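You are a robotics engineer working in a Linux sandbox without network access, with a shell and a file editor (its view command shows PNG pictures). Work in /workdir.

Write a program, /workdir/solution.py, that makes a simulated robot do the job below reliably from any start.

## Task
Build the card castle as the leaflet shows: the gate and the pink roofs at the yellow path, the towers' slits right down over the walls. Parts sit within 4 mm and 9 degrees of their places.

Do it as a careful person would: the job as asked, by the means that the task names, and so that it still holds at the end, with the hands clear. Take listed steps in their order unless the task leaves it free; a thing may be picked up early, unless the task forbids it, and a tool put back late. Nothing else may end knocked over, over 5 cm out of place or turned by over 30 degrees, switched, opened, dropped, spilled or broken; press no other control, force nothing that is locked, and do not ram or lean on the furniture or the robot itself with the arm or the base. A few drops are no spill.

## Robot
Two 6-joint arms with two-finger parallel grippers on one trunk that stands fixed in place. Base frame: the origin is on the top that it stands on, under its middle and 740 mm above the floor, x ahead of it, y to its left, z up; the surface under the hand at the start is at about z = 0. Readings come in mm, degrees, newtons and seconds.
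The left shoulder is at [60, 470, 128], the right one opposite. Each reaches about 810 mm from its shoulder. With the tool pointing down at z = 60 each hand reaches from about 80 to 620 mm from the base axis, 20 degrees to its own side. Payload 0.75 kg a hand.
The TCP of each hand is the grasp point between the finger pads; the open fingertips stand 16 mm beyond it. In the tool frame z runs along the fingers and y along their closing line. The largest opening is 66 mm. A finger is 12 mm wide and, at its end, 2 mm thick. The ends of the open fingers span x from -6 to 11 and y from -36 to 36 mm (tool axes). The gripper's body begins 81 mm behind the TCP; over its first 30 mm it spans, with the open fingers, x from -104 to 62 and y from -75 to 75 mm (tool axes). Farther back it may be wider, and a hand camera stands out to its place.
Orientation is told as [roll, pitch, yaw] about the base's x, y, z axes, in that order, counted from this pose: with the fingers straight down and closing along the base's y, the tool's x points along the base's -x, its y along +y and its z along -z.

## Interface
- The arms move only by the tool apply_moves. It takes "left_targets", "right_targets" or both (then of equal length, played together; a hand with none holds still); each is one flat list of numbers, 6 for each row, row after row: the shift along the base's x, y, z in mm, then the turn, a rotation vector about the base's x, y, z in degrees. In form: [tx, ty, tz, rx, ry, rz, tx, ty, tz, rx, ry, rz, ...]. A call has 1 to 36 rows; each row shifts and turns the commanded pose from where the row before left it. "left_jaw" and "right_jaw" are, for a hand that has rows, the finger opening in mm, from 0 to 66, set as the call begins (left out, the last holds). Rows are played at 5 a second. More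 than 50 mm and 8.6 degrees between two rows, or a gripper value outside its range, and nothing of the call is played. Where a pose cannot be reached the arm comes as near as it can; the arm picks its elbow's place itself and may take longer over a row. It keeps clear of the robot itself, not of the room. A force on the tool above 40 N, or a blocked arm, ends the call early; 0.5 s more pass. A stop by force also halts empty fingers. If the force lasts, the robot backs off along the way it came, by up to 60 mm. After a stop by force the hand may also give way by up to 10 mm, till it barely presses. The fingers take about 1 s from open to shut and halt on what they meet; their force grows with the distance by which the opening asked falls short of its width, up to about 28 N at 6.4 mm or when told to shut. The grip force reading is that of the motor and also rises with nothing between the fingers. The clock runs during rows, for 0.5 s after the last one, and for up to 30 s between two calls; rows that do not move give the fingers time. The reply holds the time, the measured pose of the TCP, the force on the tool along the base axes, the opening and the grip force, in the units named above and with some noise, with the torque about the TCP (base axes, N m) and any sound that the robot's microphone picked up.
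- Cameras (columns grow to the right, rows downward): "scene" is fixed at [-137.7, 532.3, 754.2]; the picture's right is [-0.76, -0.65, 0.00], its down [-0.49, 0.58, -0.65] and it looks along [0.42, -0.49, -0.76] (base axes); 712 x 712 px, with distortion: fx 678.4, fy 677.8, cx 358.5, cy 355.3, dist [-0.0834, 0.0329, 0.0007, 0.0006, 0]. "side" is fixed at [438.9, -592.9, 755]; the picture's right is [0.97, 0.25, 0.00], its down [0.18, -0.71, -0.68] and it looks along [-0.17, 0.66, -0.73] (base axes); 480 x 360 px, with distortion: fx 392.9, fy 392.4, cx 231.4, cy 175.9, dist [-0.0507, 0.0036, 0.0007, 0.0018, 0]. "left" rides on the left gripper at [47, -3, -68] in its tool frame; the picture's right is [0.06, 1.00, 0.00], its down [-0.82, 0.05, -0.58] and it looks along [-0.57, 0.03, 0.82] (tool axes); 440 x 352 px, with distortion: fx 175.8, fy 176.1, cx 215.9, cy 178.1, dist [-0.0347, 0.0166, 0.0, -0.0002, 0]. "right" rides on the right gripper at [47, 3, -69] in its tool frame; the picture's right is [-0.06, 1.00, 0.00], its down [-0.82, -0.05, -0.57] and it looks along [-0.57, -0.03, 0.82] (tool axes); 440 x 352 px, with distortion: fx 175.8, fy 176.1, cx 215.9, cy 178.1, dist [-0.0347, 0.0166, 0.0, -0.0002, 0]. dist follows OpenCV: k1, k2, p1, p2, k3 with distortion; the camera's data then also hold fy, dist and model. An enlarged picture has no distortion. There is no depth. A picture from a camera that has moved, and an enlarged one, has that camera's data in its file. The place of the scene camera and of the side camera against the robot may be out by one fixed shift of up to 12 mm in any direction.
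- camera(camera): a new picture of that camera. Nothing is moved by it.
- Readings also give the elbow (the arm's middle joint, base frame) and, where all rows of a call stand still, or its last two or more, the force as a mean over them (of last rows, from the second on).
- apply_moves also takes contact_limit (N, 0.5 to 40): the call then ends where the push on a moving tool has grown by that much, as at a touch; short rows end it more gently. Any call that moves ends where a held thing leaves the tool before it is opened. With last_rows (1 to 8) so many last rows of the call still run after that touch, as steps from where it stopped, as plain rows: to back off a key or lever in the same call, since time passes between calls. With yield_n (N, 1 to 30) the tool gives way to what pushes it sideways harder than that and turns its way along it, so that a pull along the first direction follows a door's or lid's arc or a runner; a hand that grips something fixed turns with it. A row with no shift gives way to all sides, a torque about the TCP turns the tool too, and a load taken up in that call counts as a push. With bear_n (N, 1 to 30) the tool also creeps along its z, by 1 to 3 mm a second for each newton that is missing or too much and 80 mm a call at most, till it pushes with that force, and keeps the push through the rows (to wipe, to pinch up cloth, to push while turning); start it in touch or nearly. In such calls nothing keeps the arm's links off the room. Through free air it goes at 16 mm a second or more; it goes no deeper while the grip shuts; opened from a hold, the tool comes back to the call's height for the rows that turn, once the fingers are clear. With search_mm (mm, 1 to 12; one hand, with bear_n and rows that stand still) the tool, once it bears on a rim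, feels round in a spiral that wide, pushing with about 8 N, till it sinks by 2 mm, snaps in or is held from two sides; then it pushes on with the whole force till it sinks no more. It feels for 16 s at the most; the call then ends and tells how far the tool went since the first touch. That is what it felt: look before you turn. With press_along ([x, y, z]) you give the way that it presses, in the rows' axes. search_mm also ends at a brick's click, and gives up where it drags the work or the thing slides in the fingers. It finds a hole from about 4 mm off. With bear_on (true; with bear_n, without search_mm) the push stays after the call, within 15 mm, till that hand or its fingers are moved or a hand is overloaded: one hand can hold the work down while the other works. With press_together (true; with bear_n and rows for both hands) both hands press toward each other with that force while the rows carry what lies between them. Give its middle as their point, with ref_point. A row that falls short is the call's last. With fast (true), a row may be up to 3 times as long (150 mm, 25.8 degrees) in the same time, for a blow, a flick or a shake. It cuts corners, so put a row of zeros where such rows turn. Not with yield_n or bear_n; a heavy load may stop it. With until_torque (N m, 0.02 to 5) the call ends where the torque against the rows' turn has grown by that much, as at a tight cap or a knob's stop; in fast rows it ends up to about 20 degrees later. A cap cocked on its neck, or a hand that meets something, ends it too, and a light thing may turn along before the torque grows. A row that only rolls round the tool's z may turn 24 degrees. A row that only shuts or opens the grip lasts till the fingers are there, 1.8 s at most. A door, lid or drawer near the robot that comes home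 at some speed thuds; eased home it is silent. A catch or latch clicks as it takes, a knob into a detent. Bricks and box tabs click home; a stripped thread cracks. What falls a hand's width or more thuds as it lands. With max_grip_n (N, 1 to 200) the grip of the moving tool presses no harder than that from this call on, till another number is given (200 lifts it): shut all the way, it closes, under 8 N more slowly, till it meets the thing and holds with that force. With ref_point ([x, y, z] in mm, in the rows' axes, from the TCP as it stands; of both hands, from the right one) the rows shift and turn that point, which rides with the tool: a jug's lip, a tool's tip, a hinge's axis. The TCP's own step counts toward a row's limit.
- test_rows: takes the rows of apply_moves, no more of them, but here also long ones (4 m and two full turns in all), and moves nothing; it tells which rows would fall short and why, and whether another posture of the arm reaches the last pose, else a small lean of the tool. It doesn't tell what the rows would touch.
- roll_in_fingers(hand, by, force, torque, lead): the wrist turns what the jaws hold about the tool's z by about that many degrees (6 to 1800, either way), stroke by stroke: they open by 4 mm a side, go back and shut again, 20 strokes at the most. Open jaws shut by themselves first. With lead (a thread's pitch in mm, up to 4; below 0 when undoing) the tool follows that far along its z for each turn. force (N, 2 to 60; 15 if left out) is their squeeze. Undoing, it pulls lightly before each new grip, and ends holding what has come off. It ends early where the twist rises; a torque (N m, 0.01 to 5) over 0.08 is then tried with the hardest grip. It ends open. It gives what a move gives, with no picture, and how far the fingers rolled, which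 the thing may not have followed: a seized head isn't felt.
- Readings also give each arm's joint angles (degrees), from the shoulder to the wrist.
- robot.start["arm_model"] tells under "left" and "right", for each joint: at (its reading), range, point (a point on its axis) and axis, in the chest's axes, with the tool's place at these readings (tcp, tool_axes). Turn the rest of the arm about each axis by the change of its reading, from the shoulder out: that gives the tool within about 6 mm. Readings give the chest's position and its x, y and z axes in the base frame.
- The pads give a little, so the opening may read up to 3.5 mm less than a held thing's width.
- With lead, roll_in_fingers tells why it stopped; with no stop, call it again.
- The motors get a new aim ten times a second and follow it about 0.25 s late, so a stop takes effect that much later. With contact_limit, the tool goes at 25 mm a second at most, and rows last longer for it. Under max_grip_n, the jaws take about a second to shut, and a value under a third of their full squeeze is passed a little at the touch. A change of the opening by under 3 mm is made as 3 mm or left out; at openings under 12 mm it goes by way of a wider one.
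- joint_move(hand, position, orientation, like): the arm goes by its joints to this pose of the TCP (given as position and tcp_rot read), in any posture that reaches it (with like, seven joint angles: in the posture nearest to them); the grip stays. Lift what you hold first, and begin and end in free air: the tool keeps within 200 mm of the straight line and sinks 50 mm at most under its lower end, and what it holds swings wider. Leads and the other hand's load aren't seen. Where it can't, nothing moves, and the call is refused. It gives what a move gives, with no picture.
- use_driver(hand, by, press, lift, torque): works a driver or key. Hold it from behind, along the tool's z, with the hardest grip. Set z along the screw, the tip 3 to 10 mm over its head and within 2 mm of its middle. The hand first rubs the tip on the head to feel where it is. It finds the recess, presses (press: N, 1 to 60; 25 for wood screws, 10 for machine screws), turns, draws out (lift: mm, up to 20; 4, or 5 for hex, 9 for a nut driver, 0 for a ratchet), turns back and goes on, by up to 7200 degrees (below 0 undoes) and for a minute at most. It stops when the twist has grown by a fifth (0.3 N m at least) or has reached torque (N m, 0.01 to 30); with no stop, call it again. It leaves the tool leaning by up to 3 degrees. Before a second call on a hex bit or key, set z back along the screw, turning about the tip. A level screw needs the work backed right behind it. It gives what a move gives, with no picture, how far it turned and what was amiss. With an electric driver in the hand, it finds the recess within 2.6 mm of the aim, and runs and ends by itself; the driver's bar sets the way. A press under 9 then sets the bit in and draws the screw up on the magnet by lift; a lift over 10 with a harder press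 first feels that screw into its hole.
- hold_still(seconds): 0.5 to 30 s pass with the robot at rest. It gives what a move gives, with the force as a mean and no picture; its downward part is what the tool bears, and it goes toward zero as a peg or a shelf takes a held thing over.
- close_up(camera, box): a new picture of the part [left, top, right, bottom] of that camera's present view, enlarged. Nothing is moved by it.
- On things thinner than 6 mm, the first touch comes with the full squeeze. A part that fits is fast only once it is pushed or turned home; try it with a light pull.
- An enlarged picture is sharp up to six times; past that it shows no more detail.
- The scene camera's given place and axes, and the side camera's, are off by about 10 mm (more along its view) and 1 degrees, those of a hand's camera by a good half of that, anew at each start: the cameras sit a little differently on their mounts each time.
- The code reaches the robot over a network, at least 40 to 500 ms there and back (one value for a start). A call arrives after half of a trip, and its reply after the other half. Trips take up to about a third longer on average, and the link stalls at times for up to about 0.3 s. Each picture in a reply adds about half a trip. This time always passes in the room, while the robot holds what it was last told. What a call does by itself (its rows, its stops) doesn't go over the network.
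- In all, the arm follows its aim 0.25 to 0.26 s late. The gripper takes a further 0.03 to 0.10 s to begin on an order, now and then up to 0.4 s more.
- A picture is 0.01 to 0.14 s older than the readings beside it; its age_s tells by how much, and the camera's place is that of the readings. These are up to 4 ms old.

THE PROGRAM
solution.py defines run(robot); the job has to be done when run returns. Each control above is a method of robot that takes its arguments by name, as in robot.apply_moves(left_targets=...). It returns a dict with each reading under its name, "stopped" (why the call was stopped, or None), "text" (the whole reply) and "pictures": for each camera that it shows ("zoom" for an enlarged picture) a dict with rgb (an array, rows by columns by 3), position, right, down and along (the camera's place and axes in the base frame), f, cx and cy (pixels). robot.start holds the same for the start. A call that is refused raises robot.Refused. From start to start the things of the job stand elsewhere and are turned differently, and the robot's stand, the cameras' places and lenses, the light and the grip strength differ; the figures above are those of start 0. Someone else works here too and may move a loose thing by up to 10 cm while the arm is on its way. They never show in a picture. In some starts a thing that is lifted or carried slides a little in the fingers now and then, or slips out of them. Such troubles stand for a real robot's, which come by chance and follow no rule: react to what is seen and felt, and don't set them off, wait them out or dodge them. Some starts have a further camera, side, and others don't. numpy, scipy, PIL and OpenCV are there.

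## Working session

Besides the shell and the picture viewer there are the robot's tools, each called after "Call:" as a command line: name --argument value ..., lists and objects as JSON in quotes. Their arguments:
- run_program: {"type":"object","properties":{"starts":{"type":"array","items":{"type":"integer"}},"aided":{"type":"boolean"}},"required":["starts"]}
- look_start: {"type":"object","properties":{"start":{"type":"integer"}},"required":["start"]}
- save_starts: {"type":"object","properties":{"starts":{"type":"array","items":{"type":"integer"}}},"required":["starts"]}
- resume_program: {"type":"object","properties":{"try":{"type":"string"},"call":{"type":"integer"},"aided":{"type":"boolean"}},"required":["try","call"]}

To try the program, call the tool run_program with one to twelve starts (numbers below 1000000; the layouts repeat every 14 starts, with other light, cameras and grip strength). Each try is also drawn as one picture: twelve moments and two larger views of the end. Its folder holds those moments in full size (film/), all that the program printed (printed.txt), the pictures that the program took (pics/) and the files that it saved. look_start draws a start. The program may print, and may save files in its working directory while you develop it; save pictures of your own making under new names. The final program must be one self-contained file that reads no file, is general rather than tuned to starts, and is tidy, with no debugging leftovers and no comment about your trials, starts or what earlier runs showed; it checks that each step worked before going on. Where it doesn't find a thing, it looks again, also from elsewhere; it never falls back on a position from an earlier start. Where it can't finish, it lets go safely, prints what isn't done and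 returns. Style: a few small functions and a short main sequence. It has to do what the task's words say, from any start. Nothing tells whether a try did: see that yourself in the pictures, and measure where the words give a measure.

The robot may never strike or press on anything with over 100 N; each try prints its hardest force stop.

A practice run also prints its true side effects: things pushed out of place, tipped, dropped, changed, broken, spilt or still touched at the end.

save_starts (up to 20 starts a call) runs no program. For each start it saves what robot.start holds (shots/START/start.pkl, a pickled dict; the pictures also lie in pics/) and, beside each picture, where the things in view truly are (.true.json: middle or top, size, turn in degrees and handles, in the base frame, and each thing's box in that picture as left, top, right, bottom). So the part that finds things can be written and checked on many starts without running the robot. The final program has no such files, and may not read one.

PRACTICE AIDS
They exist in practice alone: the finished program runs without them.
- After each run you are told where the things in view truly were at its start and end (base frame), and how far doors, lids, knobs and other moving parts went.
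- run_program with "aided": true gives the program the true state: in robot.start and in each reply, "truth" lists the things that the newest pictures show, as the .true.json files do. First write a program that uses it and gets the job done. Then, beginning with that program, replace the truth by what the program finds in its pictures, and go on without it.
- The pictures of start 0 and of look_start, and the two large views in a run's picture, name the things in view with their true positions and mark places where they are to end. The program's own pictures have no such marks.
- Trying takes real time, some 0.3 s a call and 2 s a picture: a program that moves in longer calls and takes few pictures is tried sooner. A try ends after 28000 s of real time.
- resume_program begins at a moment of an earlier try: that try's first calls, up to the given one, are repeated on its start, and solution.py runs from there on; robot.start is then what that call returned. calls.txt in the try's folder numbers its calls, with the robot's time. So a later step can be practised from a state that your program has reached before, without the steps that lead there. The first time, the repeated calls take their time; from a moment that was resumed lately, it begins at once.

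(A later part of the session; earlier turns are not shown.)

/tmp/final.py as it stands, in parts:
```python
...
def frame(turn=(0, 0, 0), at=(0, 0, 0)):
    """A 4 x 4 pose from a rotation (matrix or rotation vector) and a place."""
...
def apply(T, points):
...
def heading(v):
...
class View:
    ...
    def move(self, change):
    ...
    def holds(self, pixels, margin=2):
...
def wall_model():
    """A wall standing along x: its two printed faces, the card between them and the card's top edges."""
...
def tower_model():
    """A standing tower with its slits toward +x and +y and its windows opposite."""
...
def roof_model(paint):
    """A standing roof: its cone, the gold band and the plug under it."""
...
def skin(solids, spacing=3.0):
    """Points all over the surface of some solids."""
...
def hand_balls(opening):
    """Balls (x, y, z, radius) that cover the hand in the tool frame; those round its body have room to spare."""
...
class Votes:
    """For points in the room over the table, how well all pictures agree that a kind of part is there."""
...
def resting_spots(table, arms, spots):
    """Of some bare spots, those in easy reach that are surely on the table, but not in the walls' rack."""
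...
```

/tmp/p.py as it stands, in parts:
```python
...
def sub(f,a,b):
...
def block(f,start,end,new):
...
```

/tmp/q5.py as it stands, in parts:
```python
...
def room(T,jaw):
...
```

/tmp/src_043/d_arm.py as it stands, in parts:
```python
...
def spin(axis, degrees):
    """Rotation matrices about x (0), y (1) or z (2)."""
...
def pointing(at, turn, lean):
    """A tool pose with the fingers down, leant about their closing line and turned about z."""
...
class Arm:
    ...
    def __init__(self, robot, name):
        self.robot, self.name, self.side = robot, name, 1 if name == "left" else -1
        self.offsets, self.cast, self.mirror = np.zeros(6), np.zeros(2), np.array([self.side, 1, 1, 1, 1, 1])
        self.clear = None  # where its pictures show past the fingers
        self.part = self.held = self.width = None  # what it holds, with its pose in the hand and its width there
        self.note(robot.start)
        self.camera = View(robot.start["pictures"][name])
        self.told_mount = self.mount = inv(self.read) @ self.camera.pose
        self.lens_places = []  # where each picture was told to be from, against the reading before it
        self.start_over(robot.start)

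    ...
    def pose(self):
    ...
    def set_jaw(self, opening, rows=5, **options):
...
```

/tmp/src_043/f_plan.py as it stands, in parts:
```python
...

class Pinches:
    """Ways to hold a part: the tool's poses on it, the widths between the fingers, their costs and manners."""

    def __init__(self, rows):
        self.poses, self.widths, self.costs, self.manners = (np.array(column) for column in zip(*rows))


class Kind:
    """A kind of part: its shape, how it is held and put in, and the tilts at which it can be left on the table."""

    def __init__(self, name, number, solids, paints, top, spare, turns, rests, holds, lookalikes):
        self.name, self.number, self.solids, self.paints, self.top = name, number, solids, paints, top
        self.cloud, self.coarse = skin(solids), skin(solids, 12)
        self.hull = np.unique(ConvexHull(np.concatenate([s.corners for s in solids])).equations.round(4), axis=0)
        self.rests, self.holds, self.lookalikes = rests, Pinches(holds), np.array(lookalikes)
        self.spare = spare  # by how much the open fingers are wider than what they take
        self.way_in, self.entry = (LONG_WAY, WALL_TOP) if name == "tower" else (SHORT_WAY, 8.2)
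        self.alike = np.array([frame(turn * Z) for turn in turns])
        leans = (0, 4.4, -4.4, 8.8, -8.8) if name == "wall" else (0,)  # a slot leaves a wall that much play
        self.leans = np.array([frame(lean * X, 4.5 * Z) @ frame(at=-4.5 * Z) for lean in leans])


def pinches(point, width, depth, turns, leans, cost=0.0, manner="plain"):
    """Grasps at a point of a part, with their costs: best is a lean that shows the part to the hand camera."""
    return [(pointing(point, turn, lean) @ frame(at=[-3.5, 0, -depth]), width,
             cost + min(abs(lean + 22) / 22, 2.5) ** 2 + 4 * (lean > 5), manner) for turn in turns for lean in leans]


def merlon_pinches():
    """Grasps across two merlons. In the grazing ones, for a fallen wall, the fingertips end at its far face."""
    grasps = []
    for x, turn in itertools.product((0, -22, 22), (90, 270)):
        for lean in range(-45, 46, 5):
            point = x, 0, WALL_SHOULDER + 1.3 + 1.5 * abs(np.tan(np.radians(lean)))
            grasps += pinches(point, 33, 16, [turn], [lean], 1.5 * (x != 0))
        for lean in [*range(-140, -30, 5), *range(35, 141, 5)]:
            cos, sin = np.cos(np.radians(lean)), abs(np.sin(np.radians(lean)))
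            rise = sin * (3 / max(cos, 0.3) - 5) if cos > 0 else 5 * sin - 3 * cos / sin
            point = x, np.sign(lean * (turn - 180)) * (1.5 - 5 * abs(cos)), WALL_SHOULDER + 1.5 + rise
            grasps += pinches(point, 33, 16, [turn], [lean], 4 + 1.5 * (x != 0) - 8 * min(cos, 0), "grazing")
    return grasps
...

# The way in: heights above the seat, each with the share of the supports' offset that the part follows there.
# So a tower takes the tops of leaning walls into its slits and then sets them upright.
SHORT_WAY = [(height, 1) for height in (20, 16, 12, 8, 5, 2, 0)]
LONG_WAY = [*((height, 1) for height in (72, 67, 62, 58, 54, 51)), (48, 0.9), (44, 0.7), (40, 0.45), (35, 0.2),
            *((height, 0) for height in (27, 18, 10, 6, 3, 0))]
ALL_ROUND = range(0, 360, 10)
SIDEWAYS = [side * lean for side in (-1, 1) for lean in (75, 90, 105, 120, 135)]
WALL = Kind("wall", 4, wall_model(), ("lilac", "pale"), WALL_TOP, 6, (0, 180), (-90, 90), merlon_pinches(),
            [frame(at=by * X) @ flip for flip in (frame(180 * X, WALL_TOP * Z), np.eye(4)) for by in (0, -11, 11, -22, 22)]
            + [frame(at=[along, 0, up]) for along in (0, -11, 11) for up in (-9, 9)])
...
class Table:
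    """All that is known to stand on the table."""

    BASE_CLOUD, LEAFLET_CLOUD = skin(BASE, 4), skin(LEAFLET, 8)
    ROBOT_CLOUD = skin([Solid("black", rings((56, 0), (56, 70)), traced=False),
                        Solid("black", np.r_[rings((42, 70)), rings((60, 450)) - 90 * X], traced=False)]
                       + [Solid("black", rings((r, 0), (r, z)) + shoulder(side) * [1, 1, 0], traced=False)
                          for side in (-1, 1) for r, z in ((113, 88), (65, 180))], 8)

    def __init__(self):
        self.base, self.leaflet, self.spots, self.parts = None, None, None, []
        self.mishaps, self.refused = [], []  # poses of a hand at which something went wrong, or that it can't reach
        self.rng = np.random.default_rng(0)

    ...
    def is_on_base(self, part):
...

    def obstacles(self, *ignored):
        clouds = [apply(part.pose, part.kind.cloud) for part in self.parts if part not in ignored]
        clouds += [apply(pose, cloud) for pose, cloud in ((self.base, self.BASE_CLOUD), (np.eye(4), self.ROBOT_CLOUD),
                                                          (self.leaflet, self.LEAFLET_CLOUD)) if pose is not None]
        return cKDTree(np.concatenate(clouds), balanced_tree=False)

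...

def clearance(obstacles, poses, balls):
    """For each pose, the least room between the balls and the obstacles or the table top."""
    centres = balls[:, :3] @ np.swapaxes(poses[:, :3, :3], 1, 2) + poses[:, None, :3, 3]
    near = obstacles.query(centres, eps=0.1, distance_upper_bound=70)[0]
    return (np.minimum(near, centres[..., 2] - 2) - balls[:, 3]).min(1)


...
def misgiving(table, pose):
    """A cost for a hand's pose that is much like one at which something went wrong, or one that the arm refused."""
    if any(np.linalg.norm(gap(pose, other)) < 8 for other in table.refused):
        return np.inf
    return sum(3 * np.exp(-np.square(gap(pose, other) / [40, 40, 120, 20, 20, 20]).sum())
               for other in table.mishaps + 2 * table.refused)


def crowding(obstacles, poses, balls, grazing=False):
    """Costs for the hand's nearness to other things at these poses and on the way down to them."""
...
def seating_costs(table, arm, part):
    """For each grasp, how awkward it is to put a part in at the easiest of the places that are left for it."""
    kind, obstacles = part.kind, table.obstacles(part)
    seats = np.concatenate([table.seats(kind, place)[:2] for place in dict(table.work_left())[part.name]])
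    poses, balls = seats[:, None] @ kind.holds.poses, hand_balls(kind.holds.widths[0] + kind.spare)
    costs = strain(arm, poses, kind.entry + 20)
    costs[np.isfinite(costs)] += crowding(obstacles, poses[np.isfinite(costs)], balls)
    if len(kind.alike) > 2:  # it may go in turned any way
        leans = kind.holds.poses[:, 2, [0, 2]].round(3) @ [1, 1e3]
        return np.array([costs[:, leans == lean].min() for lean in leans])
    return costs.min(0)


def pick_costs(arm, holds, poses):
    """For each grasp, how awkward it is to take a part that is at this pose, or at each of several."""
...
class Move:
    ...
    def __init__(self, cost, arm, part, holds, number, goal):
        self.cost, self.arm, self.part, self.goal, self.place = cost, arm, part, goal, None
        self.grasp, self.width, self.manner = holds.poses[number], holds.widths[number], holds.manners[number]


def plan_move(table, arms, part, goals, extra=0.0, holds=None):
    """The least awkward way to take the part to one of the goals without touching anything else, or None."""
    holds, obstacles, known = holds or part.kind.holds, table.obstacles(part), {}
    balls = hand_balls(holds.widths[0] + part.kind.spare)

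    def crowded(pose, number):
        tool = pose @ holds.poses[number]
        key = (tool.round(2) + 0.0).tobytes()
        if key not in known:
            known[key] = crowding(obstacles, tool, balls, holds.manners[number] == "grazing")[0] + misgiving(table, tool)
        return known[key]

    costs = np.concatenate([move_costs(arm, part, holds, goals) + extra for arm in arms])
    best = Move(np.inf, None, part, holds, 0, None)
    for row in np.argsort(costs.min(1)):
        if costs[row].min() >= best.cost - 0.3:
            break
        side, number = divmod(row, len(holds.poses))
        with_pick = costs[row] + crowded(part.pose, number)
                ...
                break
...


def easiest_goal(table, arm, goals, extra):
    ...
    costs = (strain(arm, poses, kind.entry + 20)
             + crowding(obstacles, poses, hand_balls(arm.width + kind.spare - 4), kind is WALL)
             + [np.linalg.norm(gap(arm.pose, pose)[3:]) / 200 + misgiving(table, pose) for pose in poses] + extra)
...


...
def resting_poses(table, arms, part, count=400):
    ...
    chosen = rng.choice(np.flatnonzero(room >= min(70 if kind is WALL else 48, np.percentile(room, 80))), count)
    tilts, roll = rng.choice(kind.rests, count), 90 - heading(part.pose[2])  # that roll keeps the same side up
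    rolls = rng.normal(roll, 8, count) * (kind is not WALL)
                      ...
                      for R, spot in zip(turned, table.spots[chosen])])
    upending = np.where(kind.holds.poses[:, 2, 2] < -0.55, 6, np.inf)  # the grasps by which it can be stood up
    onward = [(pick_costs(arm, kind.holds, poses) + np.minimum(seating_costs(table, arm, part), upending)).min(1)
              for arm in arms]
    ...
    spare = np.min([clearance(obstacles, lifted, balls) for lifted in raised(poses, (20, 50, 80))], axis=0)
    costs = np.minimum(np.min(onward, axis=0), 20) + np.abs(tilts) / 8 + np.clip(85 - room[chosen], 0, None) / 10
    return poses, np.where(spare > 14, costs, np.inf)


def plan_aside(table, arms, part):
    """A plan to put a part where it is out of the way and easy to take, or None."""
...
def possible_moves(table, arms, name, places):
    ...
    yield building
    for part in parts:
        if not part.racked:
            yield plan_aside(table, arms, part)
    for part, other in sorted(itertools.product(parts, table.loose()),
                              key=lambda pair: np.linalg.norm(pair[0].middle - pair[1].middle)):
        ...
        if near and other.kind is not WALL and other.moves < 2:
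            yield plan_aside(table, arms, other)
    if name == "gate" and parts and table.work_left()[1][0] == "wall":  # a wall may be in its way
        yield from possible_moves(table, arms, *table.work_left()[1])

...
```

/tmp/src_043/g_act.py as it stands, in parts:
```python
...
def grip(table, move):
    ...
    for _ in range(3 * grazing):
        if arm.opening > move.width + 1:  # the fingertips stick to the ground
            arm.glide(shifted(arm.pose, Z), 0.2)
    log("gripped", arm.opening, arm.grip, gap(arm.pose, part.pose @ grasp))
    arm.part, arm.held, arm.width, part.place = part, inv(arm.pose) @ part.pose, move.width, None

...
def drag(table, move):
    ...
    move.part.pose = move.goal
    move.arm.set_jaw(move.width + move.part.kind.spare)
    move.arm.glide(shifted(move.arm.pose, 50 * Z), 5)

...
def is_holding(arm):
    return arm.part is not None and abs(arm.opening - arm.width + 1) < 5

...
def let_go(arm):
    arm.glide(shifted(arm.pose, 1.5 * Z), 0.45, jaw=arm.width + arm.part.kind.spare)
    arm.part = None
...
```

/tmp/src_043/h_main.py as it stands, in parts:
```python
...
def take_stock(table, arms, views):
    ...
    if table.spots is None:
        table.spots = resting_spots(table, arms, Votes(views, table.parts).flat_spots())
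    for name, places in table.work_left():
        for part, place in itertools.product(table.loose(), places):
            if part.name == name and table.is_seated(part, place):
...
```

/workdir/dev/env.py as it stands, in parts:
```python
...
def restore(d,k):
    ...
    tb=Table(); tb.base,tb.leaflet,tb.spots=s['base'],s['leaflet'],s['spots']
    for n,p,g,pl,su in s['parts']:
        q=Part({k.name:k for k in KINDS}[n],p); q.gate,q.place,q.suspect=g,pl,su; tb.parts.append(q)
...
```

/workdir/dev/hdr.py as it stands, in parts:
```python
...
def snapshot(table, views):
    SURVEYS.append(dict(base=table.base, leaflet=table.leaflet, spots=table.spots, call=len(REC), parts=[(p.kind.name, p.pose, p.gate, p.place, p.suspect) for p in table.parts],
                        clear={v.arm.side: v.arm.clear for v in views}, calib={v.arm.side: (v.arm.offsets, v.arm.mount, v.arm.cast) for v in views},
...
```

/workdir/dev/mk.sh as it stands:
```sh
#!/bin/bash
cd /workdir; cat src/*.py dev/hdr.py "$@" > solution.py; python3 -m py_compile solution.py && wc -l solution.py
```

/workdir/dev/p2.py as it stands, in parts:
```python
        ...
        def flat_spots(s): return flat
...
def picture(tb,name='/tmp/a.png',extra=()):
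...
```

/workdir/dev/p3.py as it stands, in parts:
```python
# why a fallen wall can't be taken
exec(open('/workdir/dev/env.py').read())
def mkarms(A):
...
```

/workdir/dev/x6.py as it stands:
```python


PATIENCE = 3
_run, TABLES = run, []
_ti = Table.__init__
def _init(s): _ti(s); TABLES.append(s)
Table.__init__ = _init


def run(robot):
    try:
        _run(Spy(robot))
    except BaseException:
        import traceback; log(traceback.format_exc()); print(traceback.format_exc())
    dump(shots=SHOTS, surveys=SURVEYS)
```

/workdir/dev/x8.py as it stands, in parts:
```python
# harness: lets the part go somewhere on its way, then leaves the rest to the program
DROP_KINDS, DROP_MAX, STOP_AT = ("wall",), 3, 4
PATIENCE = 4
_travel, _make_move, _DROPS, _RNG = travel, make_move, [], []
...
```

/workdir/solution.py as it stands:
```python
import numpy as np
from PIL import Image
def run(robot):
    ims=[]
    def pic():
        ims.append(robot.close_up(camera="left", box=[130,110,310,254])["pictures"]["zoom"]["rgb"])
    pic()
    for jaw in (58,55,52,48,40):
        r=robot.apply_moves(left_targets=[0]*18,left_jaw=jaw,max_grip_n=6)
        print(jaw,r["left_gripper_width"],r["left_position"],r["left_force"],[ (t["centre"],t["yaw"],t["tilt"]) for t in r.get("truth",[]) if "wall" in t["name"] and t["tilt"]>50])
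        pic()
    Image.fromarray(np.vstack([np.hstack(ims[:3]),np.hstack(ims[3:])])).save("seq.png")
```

View /workdir/runs/044_start20/seq.png

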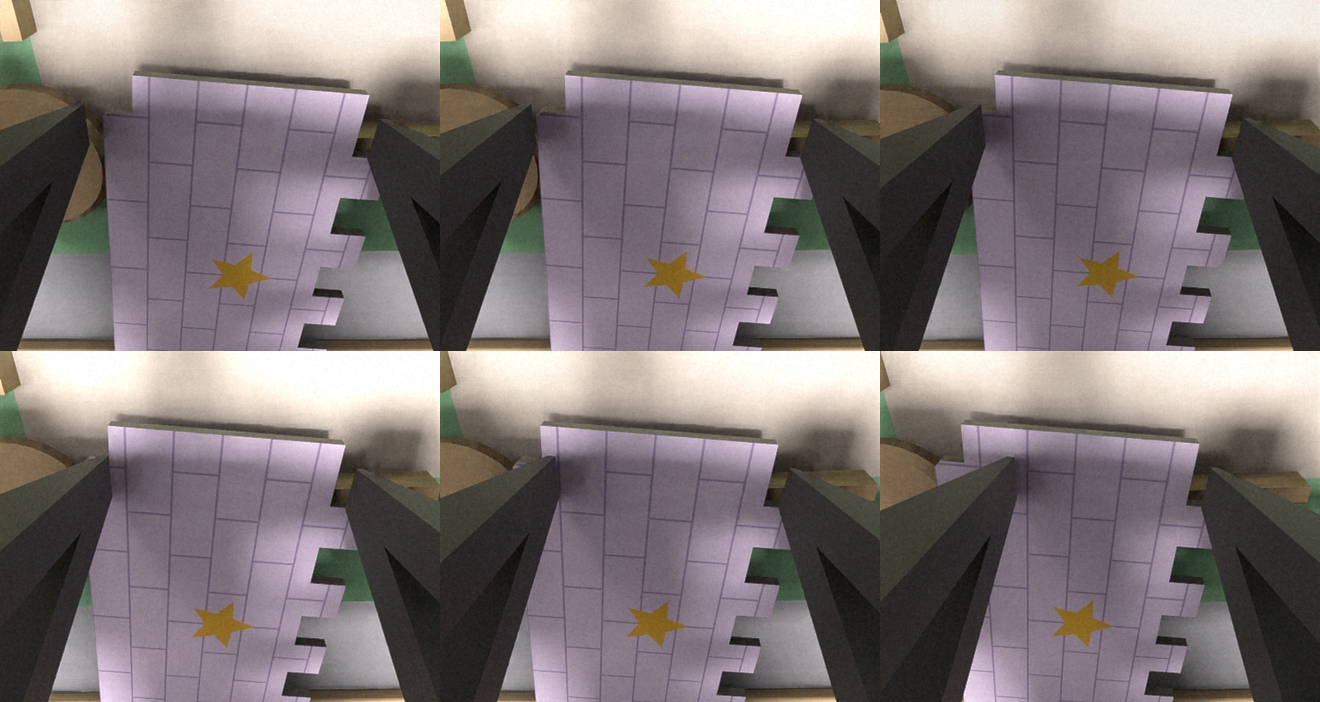

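```bash
cd /workdir; cat > /tmp/e1.py <<'EOF'
exec(open('/tmp/p.py').read())
F='src/f_plan.py'
block(F,'class Pinches:','# The way in:','''class Pinches:
    """Ways to hold a part across one width: the tool's poses on it, their costs and their manners."""

    def __init__(self, width, opening, rows):
        self.width, self.opening = width, opening
        self.poses, self.costs, self.manners = (np.array(column) for column in zip(*rows))


class Kind:
    """A kind of part: its shape, how it is held and put in, and the tilts at which it is let go and comes to rest."""

    def __init__(self, name, number, solids, paints, top, turns, rests, holds, lookalikes):
        self.name, self.number, self.solids, self.paints, self.top = name, number, solids, paints, top
        self.cloud, self.coarse = skin(solids), skin(solids, 12)
        self.hull = np.unique(ConvexHull(np.concatenate([s.corners for s in solids])).equations.round(4), axis=0)
        self.rests, self.holds, self.lookalikes = rests, holds, np.array(lookalikes)
        self.way_in, self.entry = (LONG_WAY, WALL_TOP) if name == "tower" else (SHORT_WAY, 8.2)
        self.alike = np.array([frame(turn * Z) for turn in turns])
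        leans = (0, 4.4, -4.4, 8.8, -8.8) if name == "wall" else (0,)  # a slot leaves a wall that much play
        self.leans = np.array([frame(lean * X, 4.5 * Z) @ frame(at=-4.5 * Z) for lean in leans])


def pinches(point, depth, turns, leans, cost=0.0, manner="plain"):
    """Grasps at a point of a part, with their costs: best is a lean that shows the part to the hand camera."""
    return [(pointing(point, turn, lean) @ frame(at=[-3.5, 0, -depth]),
             cost + min(abs(lean + 22) / 22, 2.5) ** 2 + 4 * (lean > 5), manner) for turn in turns for lean in leans]


def merlon_pinches():
    """Grasps across two merlons. In the grazing ones, for a fallen wall, the fingertips end at its far face."""
    grasps = []
    for x, turn in itertools.product((0, -22, 22), (90, 270)):
        for lean in range(-45, 46, 5):
            point = x, 0, WALL_SHOULDER + 1.3 + 1.5 * abs(np.tan(np.radians(lean)))
            grasps += pinches(point, 16, [turn], [lean], 1.5 * (x != 0))
        for lean in [*range(-140, -30, 5), *range(35, 141, 5)]:
            cos, sin = np.cos(np.radians(lean)), abs(np.sin(np.radians(lean)))
            rise = sin * (3 / max(cos, 0.3) - 5) if cos > 0 else 5 * sin - 3 * cos / sin
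            point = x, np.sign(lean * (turn - 180)) * (1.5 - 5 * abs(cos)), WALL_SHOULDER + 1.5 + rise
            grasps += pinches(point, 16, [turn], [lean], 4 + 1.5 * (x != 0) - 8 * min(cos, 0), "grazing")
    return Pinches(33, 39, grasps)


def end_pinches():
    """Grazing grasps across the height of a fallen wall, at either end."""
    grasps = []
    for x, face, lean in itertools.product((-48.5, 48.5), (-90, 90), range(-40, 41, 10)):
        lying, rise = frame(face * X, [x, 0, 29.5]), 5 * abs(np.sin(np.radians(lean))) - 1.5
        grasps += [(lying @ pose, *rest) for pose, *rest in pinches(rise * Z, 16, (0, 180), [lean], 3, "grazing")]
    return Pinches(52, 66, grasps)


def tower_pinches():
    """Grasps from above near the top and, for a lying tower, from the side."""
    sideways = [pinch for z in (65, 47, 30, 15) for pinch in pinches(z * Z, 12, ALL_ROUND, SIDEWAYS, (65 - z) / 8)]
    return Pinches(44, 62, pinches(80 * Z, 12, ALL_ROUND, range(-60, 61, 5)) + sideways)


''')
block(F,'WALL = Kind(','TUBE = ','''WALL = Kind("wall", 4, wall_model(), ("lilac", "pale"), WALL_TOP, (0, 180),
            [(side * tilt, side * 90) for side in (-1, 1) for tilt in (90, 90, 90, 70, 110, 50, 130)], merlon_pinches(),
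            [frame(at=by * X) @ flip for flip in (frame(180 * X, WALL_TOP * Z), np.eye(4))
             for by in (0, -11, 11, -22, 22)] + [frame(at=[along, 0, up]) for along in (0, -11, 11) for up in (-9, 9)])
TOWER = Kind("tower", 4, tower_model(), ("white", "hole", "purple"), TOWER_TOP, (0,), [(0, 0), (90, 90)],
             tower_pinches(), [frame(at=by * Z) for by in (-12, 12)])
BLUE, PINK = (Kind(paint + " roof", 2, roof_model(paint), (paint,), ROOF_TOP, ALL_ROUND,
                   [(0, 0), (0, 0), (12, 0), (24, 0), (120, 120)],
                   Pinches(52, 66, pinches(13 * Z, 12, ALL_ROUND, [*range(-70, 71, 5), *SIDEWAYS])),
                   [frame(spin(2, turn) @ spin(0, tilt), 26 * Z) @ frame(at=-26 * Z)
                    for tilt in (120, 80, 40) for turn in range(0, 360, 60)])
              for paint in ("blue", "pink"))
KINDS = BLUE, PINK, WALL, TOWER
BY_THE_CONE = Pinches(29, 43, pinches(46 * Z, 12, ALL_ROUND, range(-65, 1, 5), manner="dragging"))  # no hold to lift by
BY_THE_END = end_pinches()
''')
sub(F,'''    BASE_CLOUD, LEAFLET_CLOUD = skin(BASE, 4), skin(LEAFLET, 8)''','''    BASE_CLOUD, LEAFLET_CLOUD, RACK_CLOUD = skin(BASE, 4), skin(LEAFLET, 8), skin(RACK, 4)''')
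sub(F,'''self.base, self.leaflet, self.spots, self.parts = None, None, None, []''','''self.base, self.leaflet, self.spots, self.parts, self.rack = None, None, None, [], []''')
block(F,'    def obstacles(self','def clearance(','''    def slots(self):
        """The poses of the rack's slots, as remembered or else as the walls in them tell."""
        return self.rack or [frame(heading(part.pose[:, 0]) * Z, [*part.pose[:2, 3], BOARD])
                             for part in self.parts if part.racked and not self.is_on_base(part)]

    def obstacles(self, *ignored):
        things = [(part.pose, part.kind.cloud) for part in self.parts if part not in ignored]
        things += [(self.base, self.BASE_CLOUD), (np.eye(4), self.ROBOT_CLOUD), (self.leaflet, self.LEAFLET_CLOUD)]
        things += [(slot, self.RACK_CLOUD) for slot in self.rack]
        return cKDTree(np.concatenate([apply(*thing) for thing in things if thing[0] is not None]), balanced_tree=False)

    def scenery(self, but=None, base=True):
        """What can hide a part or lie behind it in a picture."""
        parts = [(part.kind.solids, part.pose) for part in self.parts if part is not but]
        return parts + [(RACK, slot) for slot in self.slots()] + [(BASE, self.base)] * base


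''')
sub(F,'''    return sum(3 * np.exp(-np.square(gap(pose, other) / [40, 40, 120, 20, 20, 20]).sum())
               for other in table.mishaps + 2 * table.refused)''','''    mishaps, refusals = (sum(np.exp(-np.square(gap(pose, other) / [40, 40, 120, 20, 20, 20]).sum()) for other in others)
                         for others in (table.mishaps, table.refused))
    return 2 * mishaps * (1 + mishaps) + 6 * refusals''')
sub(F,'hand_balls(kind.holds.widths[0] + kind.spare)','hand_balls(kind.holds.opening)')
sub(F,'''        self.grasp, self.width, self.manner = holds.poses[number], holds.widths[number], holds.manners[number]''','''        self.holds, self.grasp, self.manner = holds, holds.poses[number], holds.manners[number]''')
sub(F,'''    balls = hand_balls(holds.widths[0] + part.kind.spare)
''','''    balls = hand_balls(holds.opening)
''')
sub(F,'''        tool = pose @ holds.poses[number]
''','''        tool, grazing = pose @ holds.poses[number], holds.manners[number] == "grazing"
''')
sub(F,'crowding(obstacles, tool, balls, holds.manners[number] == "grazing")[0]','crowding(obstacles, tool, balls, grazing)[0]')
sub(F,'hand_balls(arm.width + kind.spare - 4)','hand_balls(arm.holds.opening - 4)')
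block(F,'    tilts, roll = rng.choice','    upending =','''    (tilts, ends), turns = rng.choice(kind.rests, count).T, rng.uniform(0, 360, count)
    rolls = rng.normal(90 - heading(part.pose[2]), 8, count) * (kind is not WALL)  # that keeps the same side up
    poses, at_rest = (np.array([frame(R, spot - R[:, 2] * [1, 1, 0] * kind.top / 2 - (kind.coarse @ R[2]).min() * Z)
                                for R, spot in zip(spin(2, turns) @ spin(0, by) @ spin(2, rolls), table.spots[chosen])])
                      for by in (tilts, ends))
''')
sub(F,'(pick_costs(arm, kind.holds, poses) + np.minimum','(pick_costs(arm, kind.holds, at_rest) + np.minimum')
sub(F,'''    costs = np.minimum(np.min(onward, axis=0), 20) + np.abs(tilts) / 8 + np.clip(85 - room[chosen], 0, None) / 10
''','''    costs = (np.minimum(np.min(onward, axis=0), 20) + np.clip(85 - room[chosen], 0, None) / 10
             + ((np.abs(ends) - np.abs(ends).min()) + np.abs(tilts - ends)) / 8)
''')
sub(F,'''    for part in parts:
        if not part.racked:
            yield plan_aside(table, arms, part)
''','''    asides = sorted(filter(None, (plan_aside(table, arms, part) for part in parts if not part.racked)),
                    key=lambda move: move.cost)
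    yield from (move for move in asides if move.cost < 32)
''')
sub(F,'''            yield plan_aside(table, arms, other)
''','''            yield plan_aside(table, arms, other)
    yield from asides
''')
F='src/d_arm.py'
sub(F,'''self.part = self.held = self.width = None  # what it holds, with its pose in the hand and its width there''','''self.part = self.held = self.holds = None  # what it holds, with its pose in the hand and the kind of grasp''')
F='src/g_act.py'
sub(F,'arm.opening > move.width + 1:','arm.opening > move.holds.width + 1:')
sub(F,'arm.part, arm.held, arm.width, part.place = part, inv(arm.pose) @ part.pose, move.width, None','arm.part, arm.held, arm.holds, part.place = part, inv(arm.pose) @ part.pose, move.holds, None')
sub(F,'''    move.arm.set_jaw(move.width + move.part.kind.spare)
    move.arm.glide''','''    move.arm.set_jaw(move.holds.opening)
    move.arm.glide''')
sub(F,'move.arm.set_jaw(move.width + move.part.kind.spare)','move.arm.set_jaw(move.holds.opening)')
sub(F,'abs(arm.opening - arm.width + 1) < 5','abs(arm.opening - arm.holds.width + 1) < 5')
sub(F,'jaw=arm.width + arm.part.kind.spare','jaw=arm.holds.opening')
F='src/h_main.py'
sub(F,'''        table.spots = resting_spots(table, arms, Votes(views, table.parts).flat_spots())
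''','''        table.spots = resting_spots(table, arms, Votes(views, table.parts).flat_spots())
        table.rack = table.slots()
''')
EOF
python3 /tmp/e1.py; grep -n "spare\|\.width" src/*.py dev/p2.py dev/p3.py dev/p4.py| cut -c1-170; cat dev/p2.py
```

```text
src/b_vision.py:133:        spare = (middles ** 2).sum(1) - [solid.radius ** 2 for solid in solids]
src/b_vision.py:134:        passing = (middles @ local_rays.T) ** 2 > spare[:, None]
src/c_models.py:100:    """Balls (x, y, z, radius) that cover the hand in the tool frame; those round its body have room to spare."""
src/f_plan.py:9:        self.width, self.opening = width, opening
src/f_plan.py:324:    spare = np.min([clearance(obstacles, lifted, balls) for lifted in raised(poses, (20, 50, 80))], axis=0)
src/f_plan.py:327:    return poses, np.where(spare > 14, costs, np.inf)
src/f_plan.py:393:    """Joint angles that lead up, across and down to the goal; the shortest such way with room to spare."""
src/g_act.py:179:        if arm.opening > move.holds.width + 1:  # the fingertips stick to the ground
src/g_act.py:211:    return arm.part is not None and abs(arm.opening - arm.holds.width + 1) < 5
dev/p3.py:19:            t=time.time(); m=plan_aside(tb,arms,p); print('aside',m and (m.cost,m.arm.name,m.width,m.goal[:3,3]),round(time.time()-t,1))
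dev/p4.py:37:                out.append((s,len(tb.built()),m.part.pose,q and (q.cost,q.width,q.place,np.degrees(np.arctan2(q.grasp[2,0],-q.grasp[2,2])))))
dev/p4.py:38:                print(s,len(tb.built()),m.part.middle.round(),round(m.part.tilt),m.part.pose[:3,2].round(1),'NONE' if q is None else f'{q.cost:.0f} w{q.width
exec(open('/workdir/dev/p1.py').read().split("def one(s)")[0].replace("exec(open('/workdir/dev/d2.py').read().split(\"def one\")[0])","exec(open('/workdir/dev/d2.py').read().split('def '+'one')[0])"))
def setup(s):
    tb=Table(); arms=[Arm(R(0),n) for n in('left','right')]
    f=f'/tmp/setup_{s}.pkl'
    if not os.path.exists(f):
        _,V,tb.base,T=survey(f'017_start{s}'); clear(_,V)
        vo=getvotes(s,V); tb.leaflet=find_leaflet(V,vo,tb.rng)
        tb.parts=[Part({k.name:k for k in KINDS}[n],p) for n,p in pickle.load(open(f'/tmp/tb_{s}.pkl','rb'))]
        W=tb.of_kind(WALL); max(W,key=lambda w:door_darkness(tb,V,w)).gate=True
        vo=Votes(V,tb.parts)
        pickle.dump((tb.base,tb.leaflet,[(p.kind.name,p.pose,p.gate) for p in tb.parts],vo.flat_spots()),open(f,'wb'))
    tb.base,tb.leaflet,P,flat=pickle.load(open(f,'rb')); tb.parts=[]
    for n,p,g in P:
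        q=Part({k.name:k for k in KINDS}[n],p); q.gate=g; tb.parts.append(q)
    class V: 
        def flat_spots(s): return flat
    tb.spots=resting_spots(tb,arms,flat); tb.flat=flat
    return tb,arms
def picture(tb,name='/tmp/a.png',extra=()):
    im=np.full((800,1100,3),255,np.uint8)
    def px(P): return np.c_[550-P[:,1],620-P[:,0]].round().astype(int)
    def dots(P,c,r=1):
        for u in px(np.asarray(P)): cv2.circle(im,tuple(map(int,u)),r,c,-1)
    dots(tb.flat,(200,200,200)); dots(tb.spots,(0,180,0)); dots(tb.obstacles().data[::3],(0,0,0),0)
    for P,c in extra: dots(P,c,3)
    cv2.imwrite(name,im)
def plan(s):
    tb,arms=setup(s); out=[]; t0=time.time()
    while tb.work_left() and len(out)<22:
        m=next(filter(None,possible_moves(tb,arms,*tb.work_left()[0])),None)
        if m is None: out.append('NONE'); break
        lean=np.degrees(np.arctan2(m.grasp[2,0],-m.grasp[2,2]))
        out.append(f"{m.part.name[0]}{m.place if m.place is not None else '[t%.0f>%.0f,%.0f,t%.0f,h%.0f]'%(m.part.tilt,*m.goal[:2,3],angle(m.goal[:3,2],Z),heading(m.goal[:3,2]))}{m.arm.name[0]}{m.cost:.0f}/{lean:.0f}"+(m.manner[0].upper() if m.manner!='plain' else '')+'L'*int(m.part.tilt>30))
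        m.part.pose,m.part.place=m.goal,m.place; m.part.moves+=m.place is None
    return f"{s} {len(tb.spots)} "+' '.join(out)+f" {time.time()-t0:.0f}s"
if __name__=='__main__':
    with Pool(2) as P: print(*P.map(plan,eval(sys.argv[1]),1),sep='\n')
```

```bash
cd /workdir; export OMP_NUM_THREADS=1; sed -i 's/m\.width/m.holds.width/' dev/p3.py; sed -i 's/q\.width/q.holds.width/g' dev/p4.py; sed -i 's/    tb.spots=resting_spots(tb,arms,flat); tb.flat=flat/    tb.spots=resting_spots(tb,arms,flat); tb.flat=flat; tb.rack=tb.slots()/' dev/p2.py
python3 - <<'EOF'
exec(open('/tmp/p.py').read())
sub('/workdir/dev/hdr.py',"spots=table.spots,","spots=table.spots, rack=table.rack,")
sub('/workdir/dev/env.py',"    for n,p,g,pl,su in s['parts']:","    tb.rack=s.get('rack',[])\n    for n,p,g,pl,su in s['parts']:")
EOF
grep -n "snapshot\|PATIENCE" dev/x6.py dev/hdr.py | head; time python3 dev/p2.py "[0,1,2,4,5,7,8,10,11,12,13,20]"
```

```text
dev/x6.py:3:PATIENCE = 3
dev/hdr.py:46:def snapshot(table, views):
0 1544 g0r0/-30 w1r0/-20 w2r0/-20 w3r1/-30 t7l0/-20 t6r0/-20 t5r1/-30 t[t90>315,401,t90,h64]l20/-135L t4l2/-40L b11l0/-20 b10l1/-35 p8l0/-30 p9r1/-35 14s
1 1584 g0l1/-40 w3l0/-30 w2l1/-15 w1l3/-45 t7l0/-20 t6l0/-30 t5r10/-60L t[t90>267,-399,t90,h-56]r20/-105L t4r2/-45L b10r0/-20 b11r2/-35 p9r0/-35 p8r1/-40 23s
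2 2153 t[t75>336,258,t0,h0]l11/-75L g0l3/-45 w2l1/-20 w3l2/-35 w1l6/-45 t7l0/-20 t6r0/-15 t4l1/-40 t[t89>318,-366,t0,h0]r9/-75L t5r1/-35 b10r0/-25 b11r6/-40 p9r1/-35 p8r2/-45 42s
4 3775 g0l1/-35 w2l0/-20 w3l0/-30 w1l2/-40 t6l0/-25 t7r1/-35 t4l1/-30 t5r1/-35 b10r1/-20 b11r5/-30 p9r1/-35 p8r4/-45 3s
5 2566 g0l2/-35 w2l0/-20 w3l3/-20 w1l4/-40 t7l0/-20 t6l0/-25 t4r7/-60L t[t89>294,-409,t90,h-60]r20/-105L t5r2/-45L b10r0/-25 b11r2/-45 p9r2/-30 p8r4/-45 21s
7 857 g0r0/-20 w2r1/-40 w3r3/-25 w1r4/-30 t4r0/-25 t6l1/-40 t5r2/-45 t[t90>239,509,t90,h-59]l30/-135L t7l7/-50L b10l0/-30 b11l2/-40 p9l0/-20 p8l0/-30 13s
8 3446 g0l2/-35 w3l1/-25 w2l3/0 w1l5/-45 t7l0/-20 t6r0/-20 t5r1/-35 t4l1/-35 b10r0/-20 b11r8/-65 p9r1/-35 p8r3/-45 2s
10 2109 t[t78>354,432,t0,h0]l1/-35L g0l1/-40 w3l1/-30 w2l2/-5 w1l3/-45 t7l0/-20 t6r0/-20 t4l1/-35 t5l2/-40 b10r0/-20 b11r2/-45 p9r1/-30 p[t17>334,-445,t12,h76]r8/-65 p8r2/-40 40s
11 1575 g0l7/-25 w1l1/-25 w2l2/-35 w3l7/-45 t5l0/-20 t4r0/-20 t7r2/-30 t6l2/-25 b11r1/-35 b[t1>37,-317,t1,h33]r10/-40D b10r5/-40 p8r0/-20 p9r1/-45 3s
12 2094 t[t75>336,288,t0,h0]l1/-25L g0l2/-40 w2l0/-25 w3l1/-35 w1l5/-40 t7l0/-20 t6l0/-30 t5r2/-40L t[t90>228,216,t0,h0]l12/-75L t4l1/-35 b10r0/-25 b11r3/-35 p9r1/-40 p8r8/-50 46s
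13 3333 g0l2/-40 w3l1/-35 w2l2/-10 w1l4/-45 t6r0/-20 t7l0/-20 t5r0/-35 t[t90>384,222,t0,h0]l9/-75L t4l1/-35 b10r0/-20 b11r4/-45 p9r0/-35 p8r2/-45 16s
20 2367 g0l1/-40 w2l1/-5 w3l1/-30 w1l4/-40 t7l0/-20 t6r0/-20 t4l1/-35 t5r2/-35 b10r0/-20 b11r6/-40 p9r1/-40 p8r4/-45 3s
real	1m58.248s
user	3m9.905s
sys	0m24.455s
```

```bash
cd /workdir; sed -i 's/^PATIENCE = 4/PATIENCE = 6/; s/("wall",), 3, 4/("wall",), 4, 4/' dev/x8.py; dev/mk.sh dev/x6.py dev/x8.py
```

```text
2056 solution.py
```

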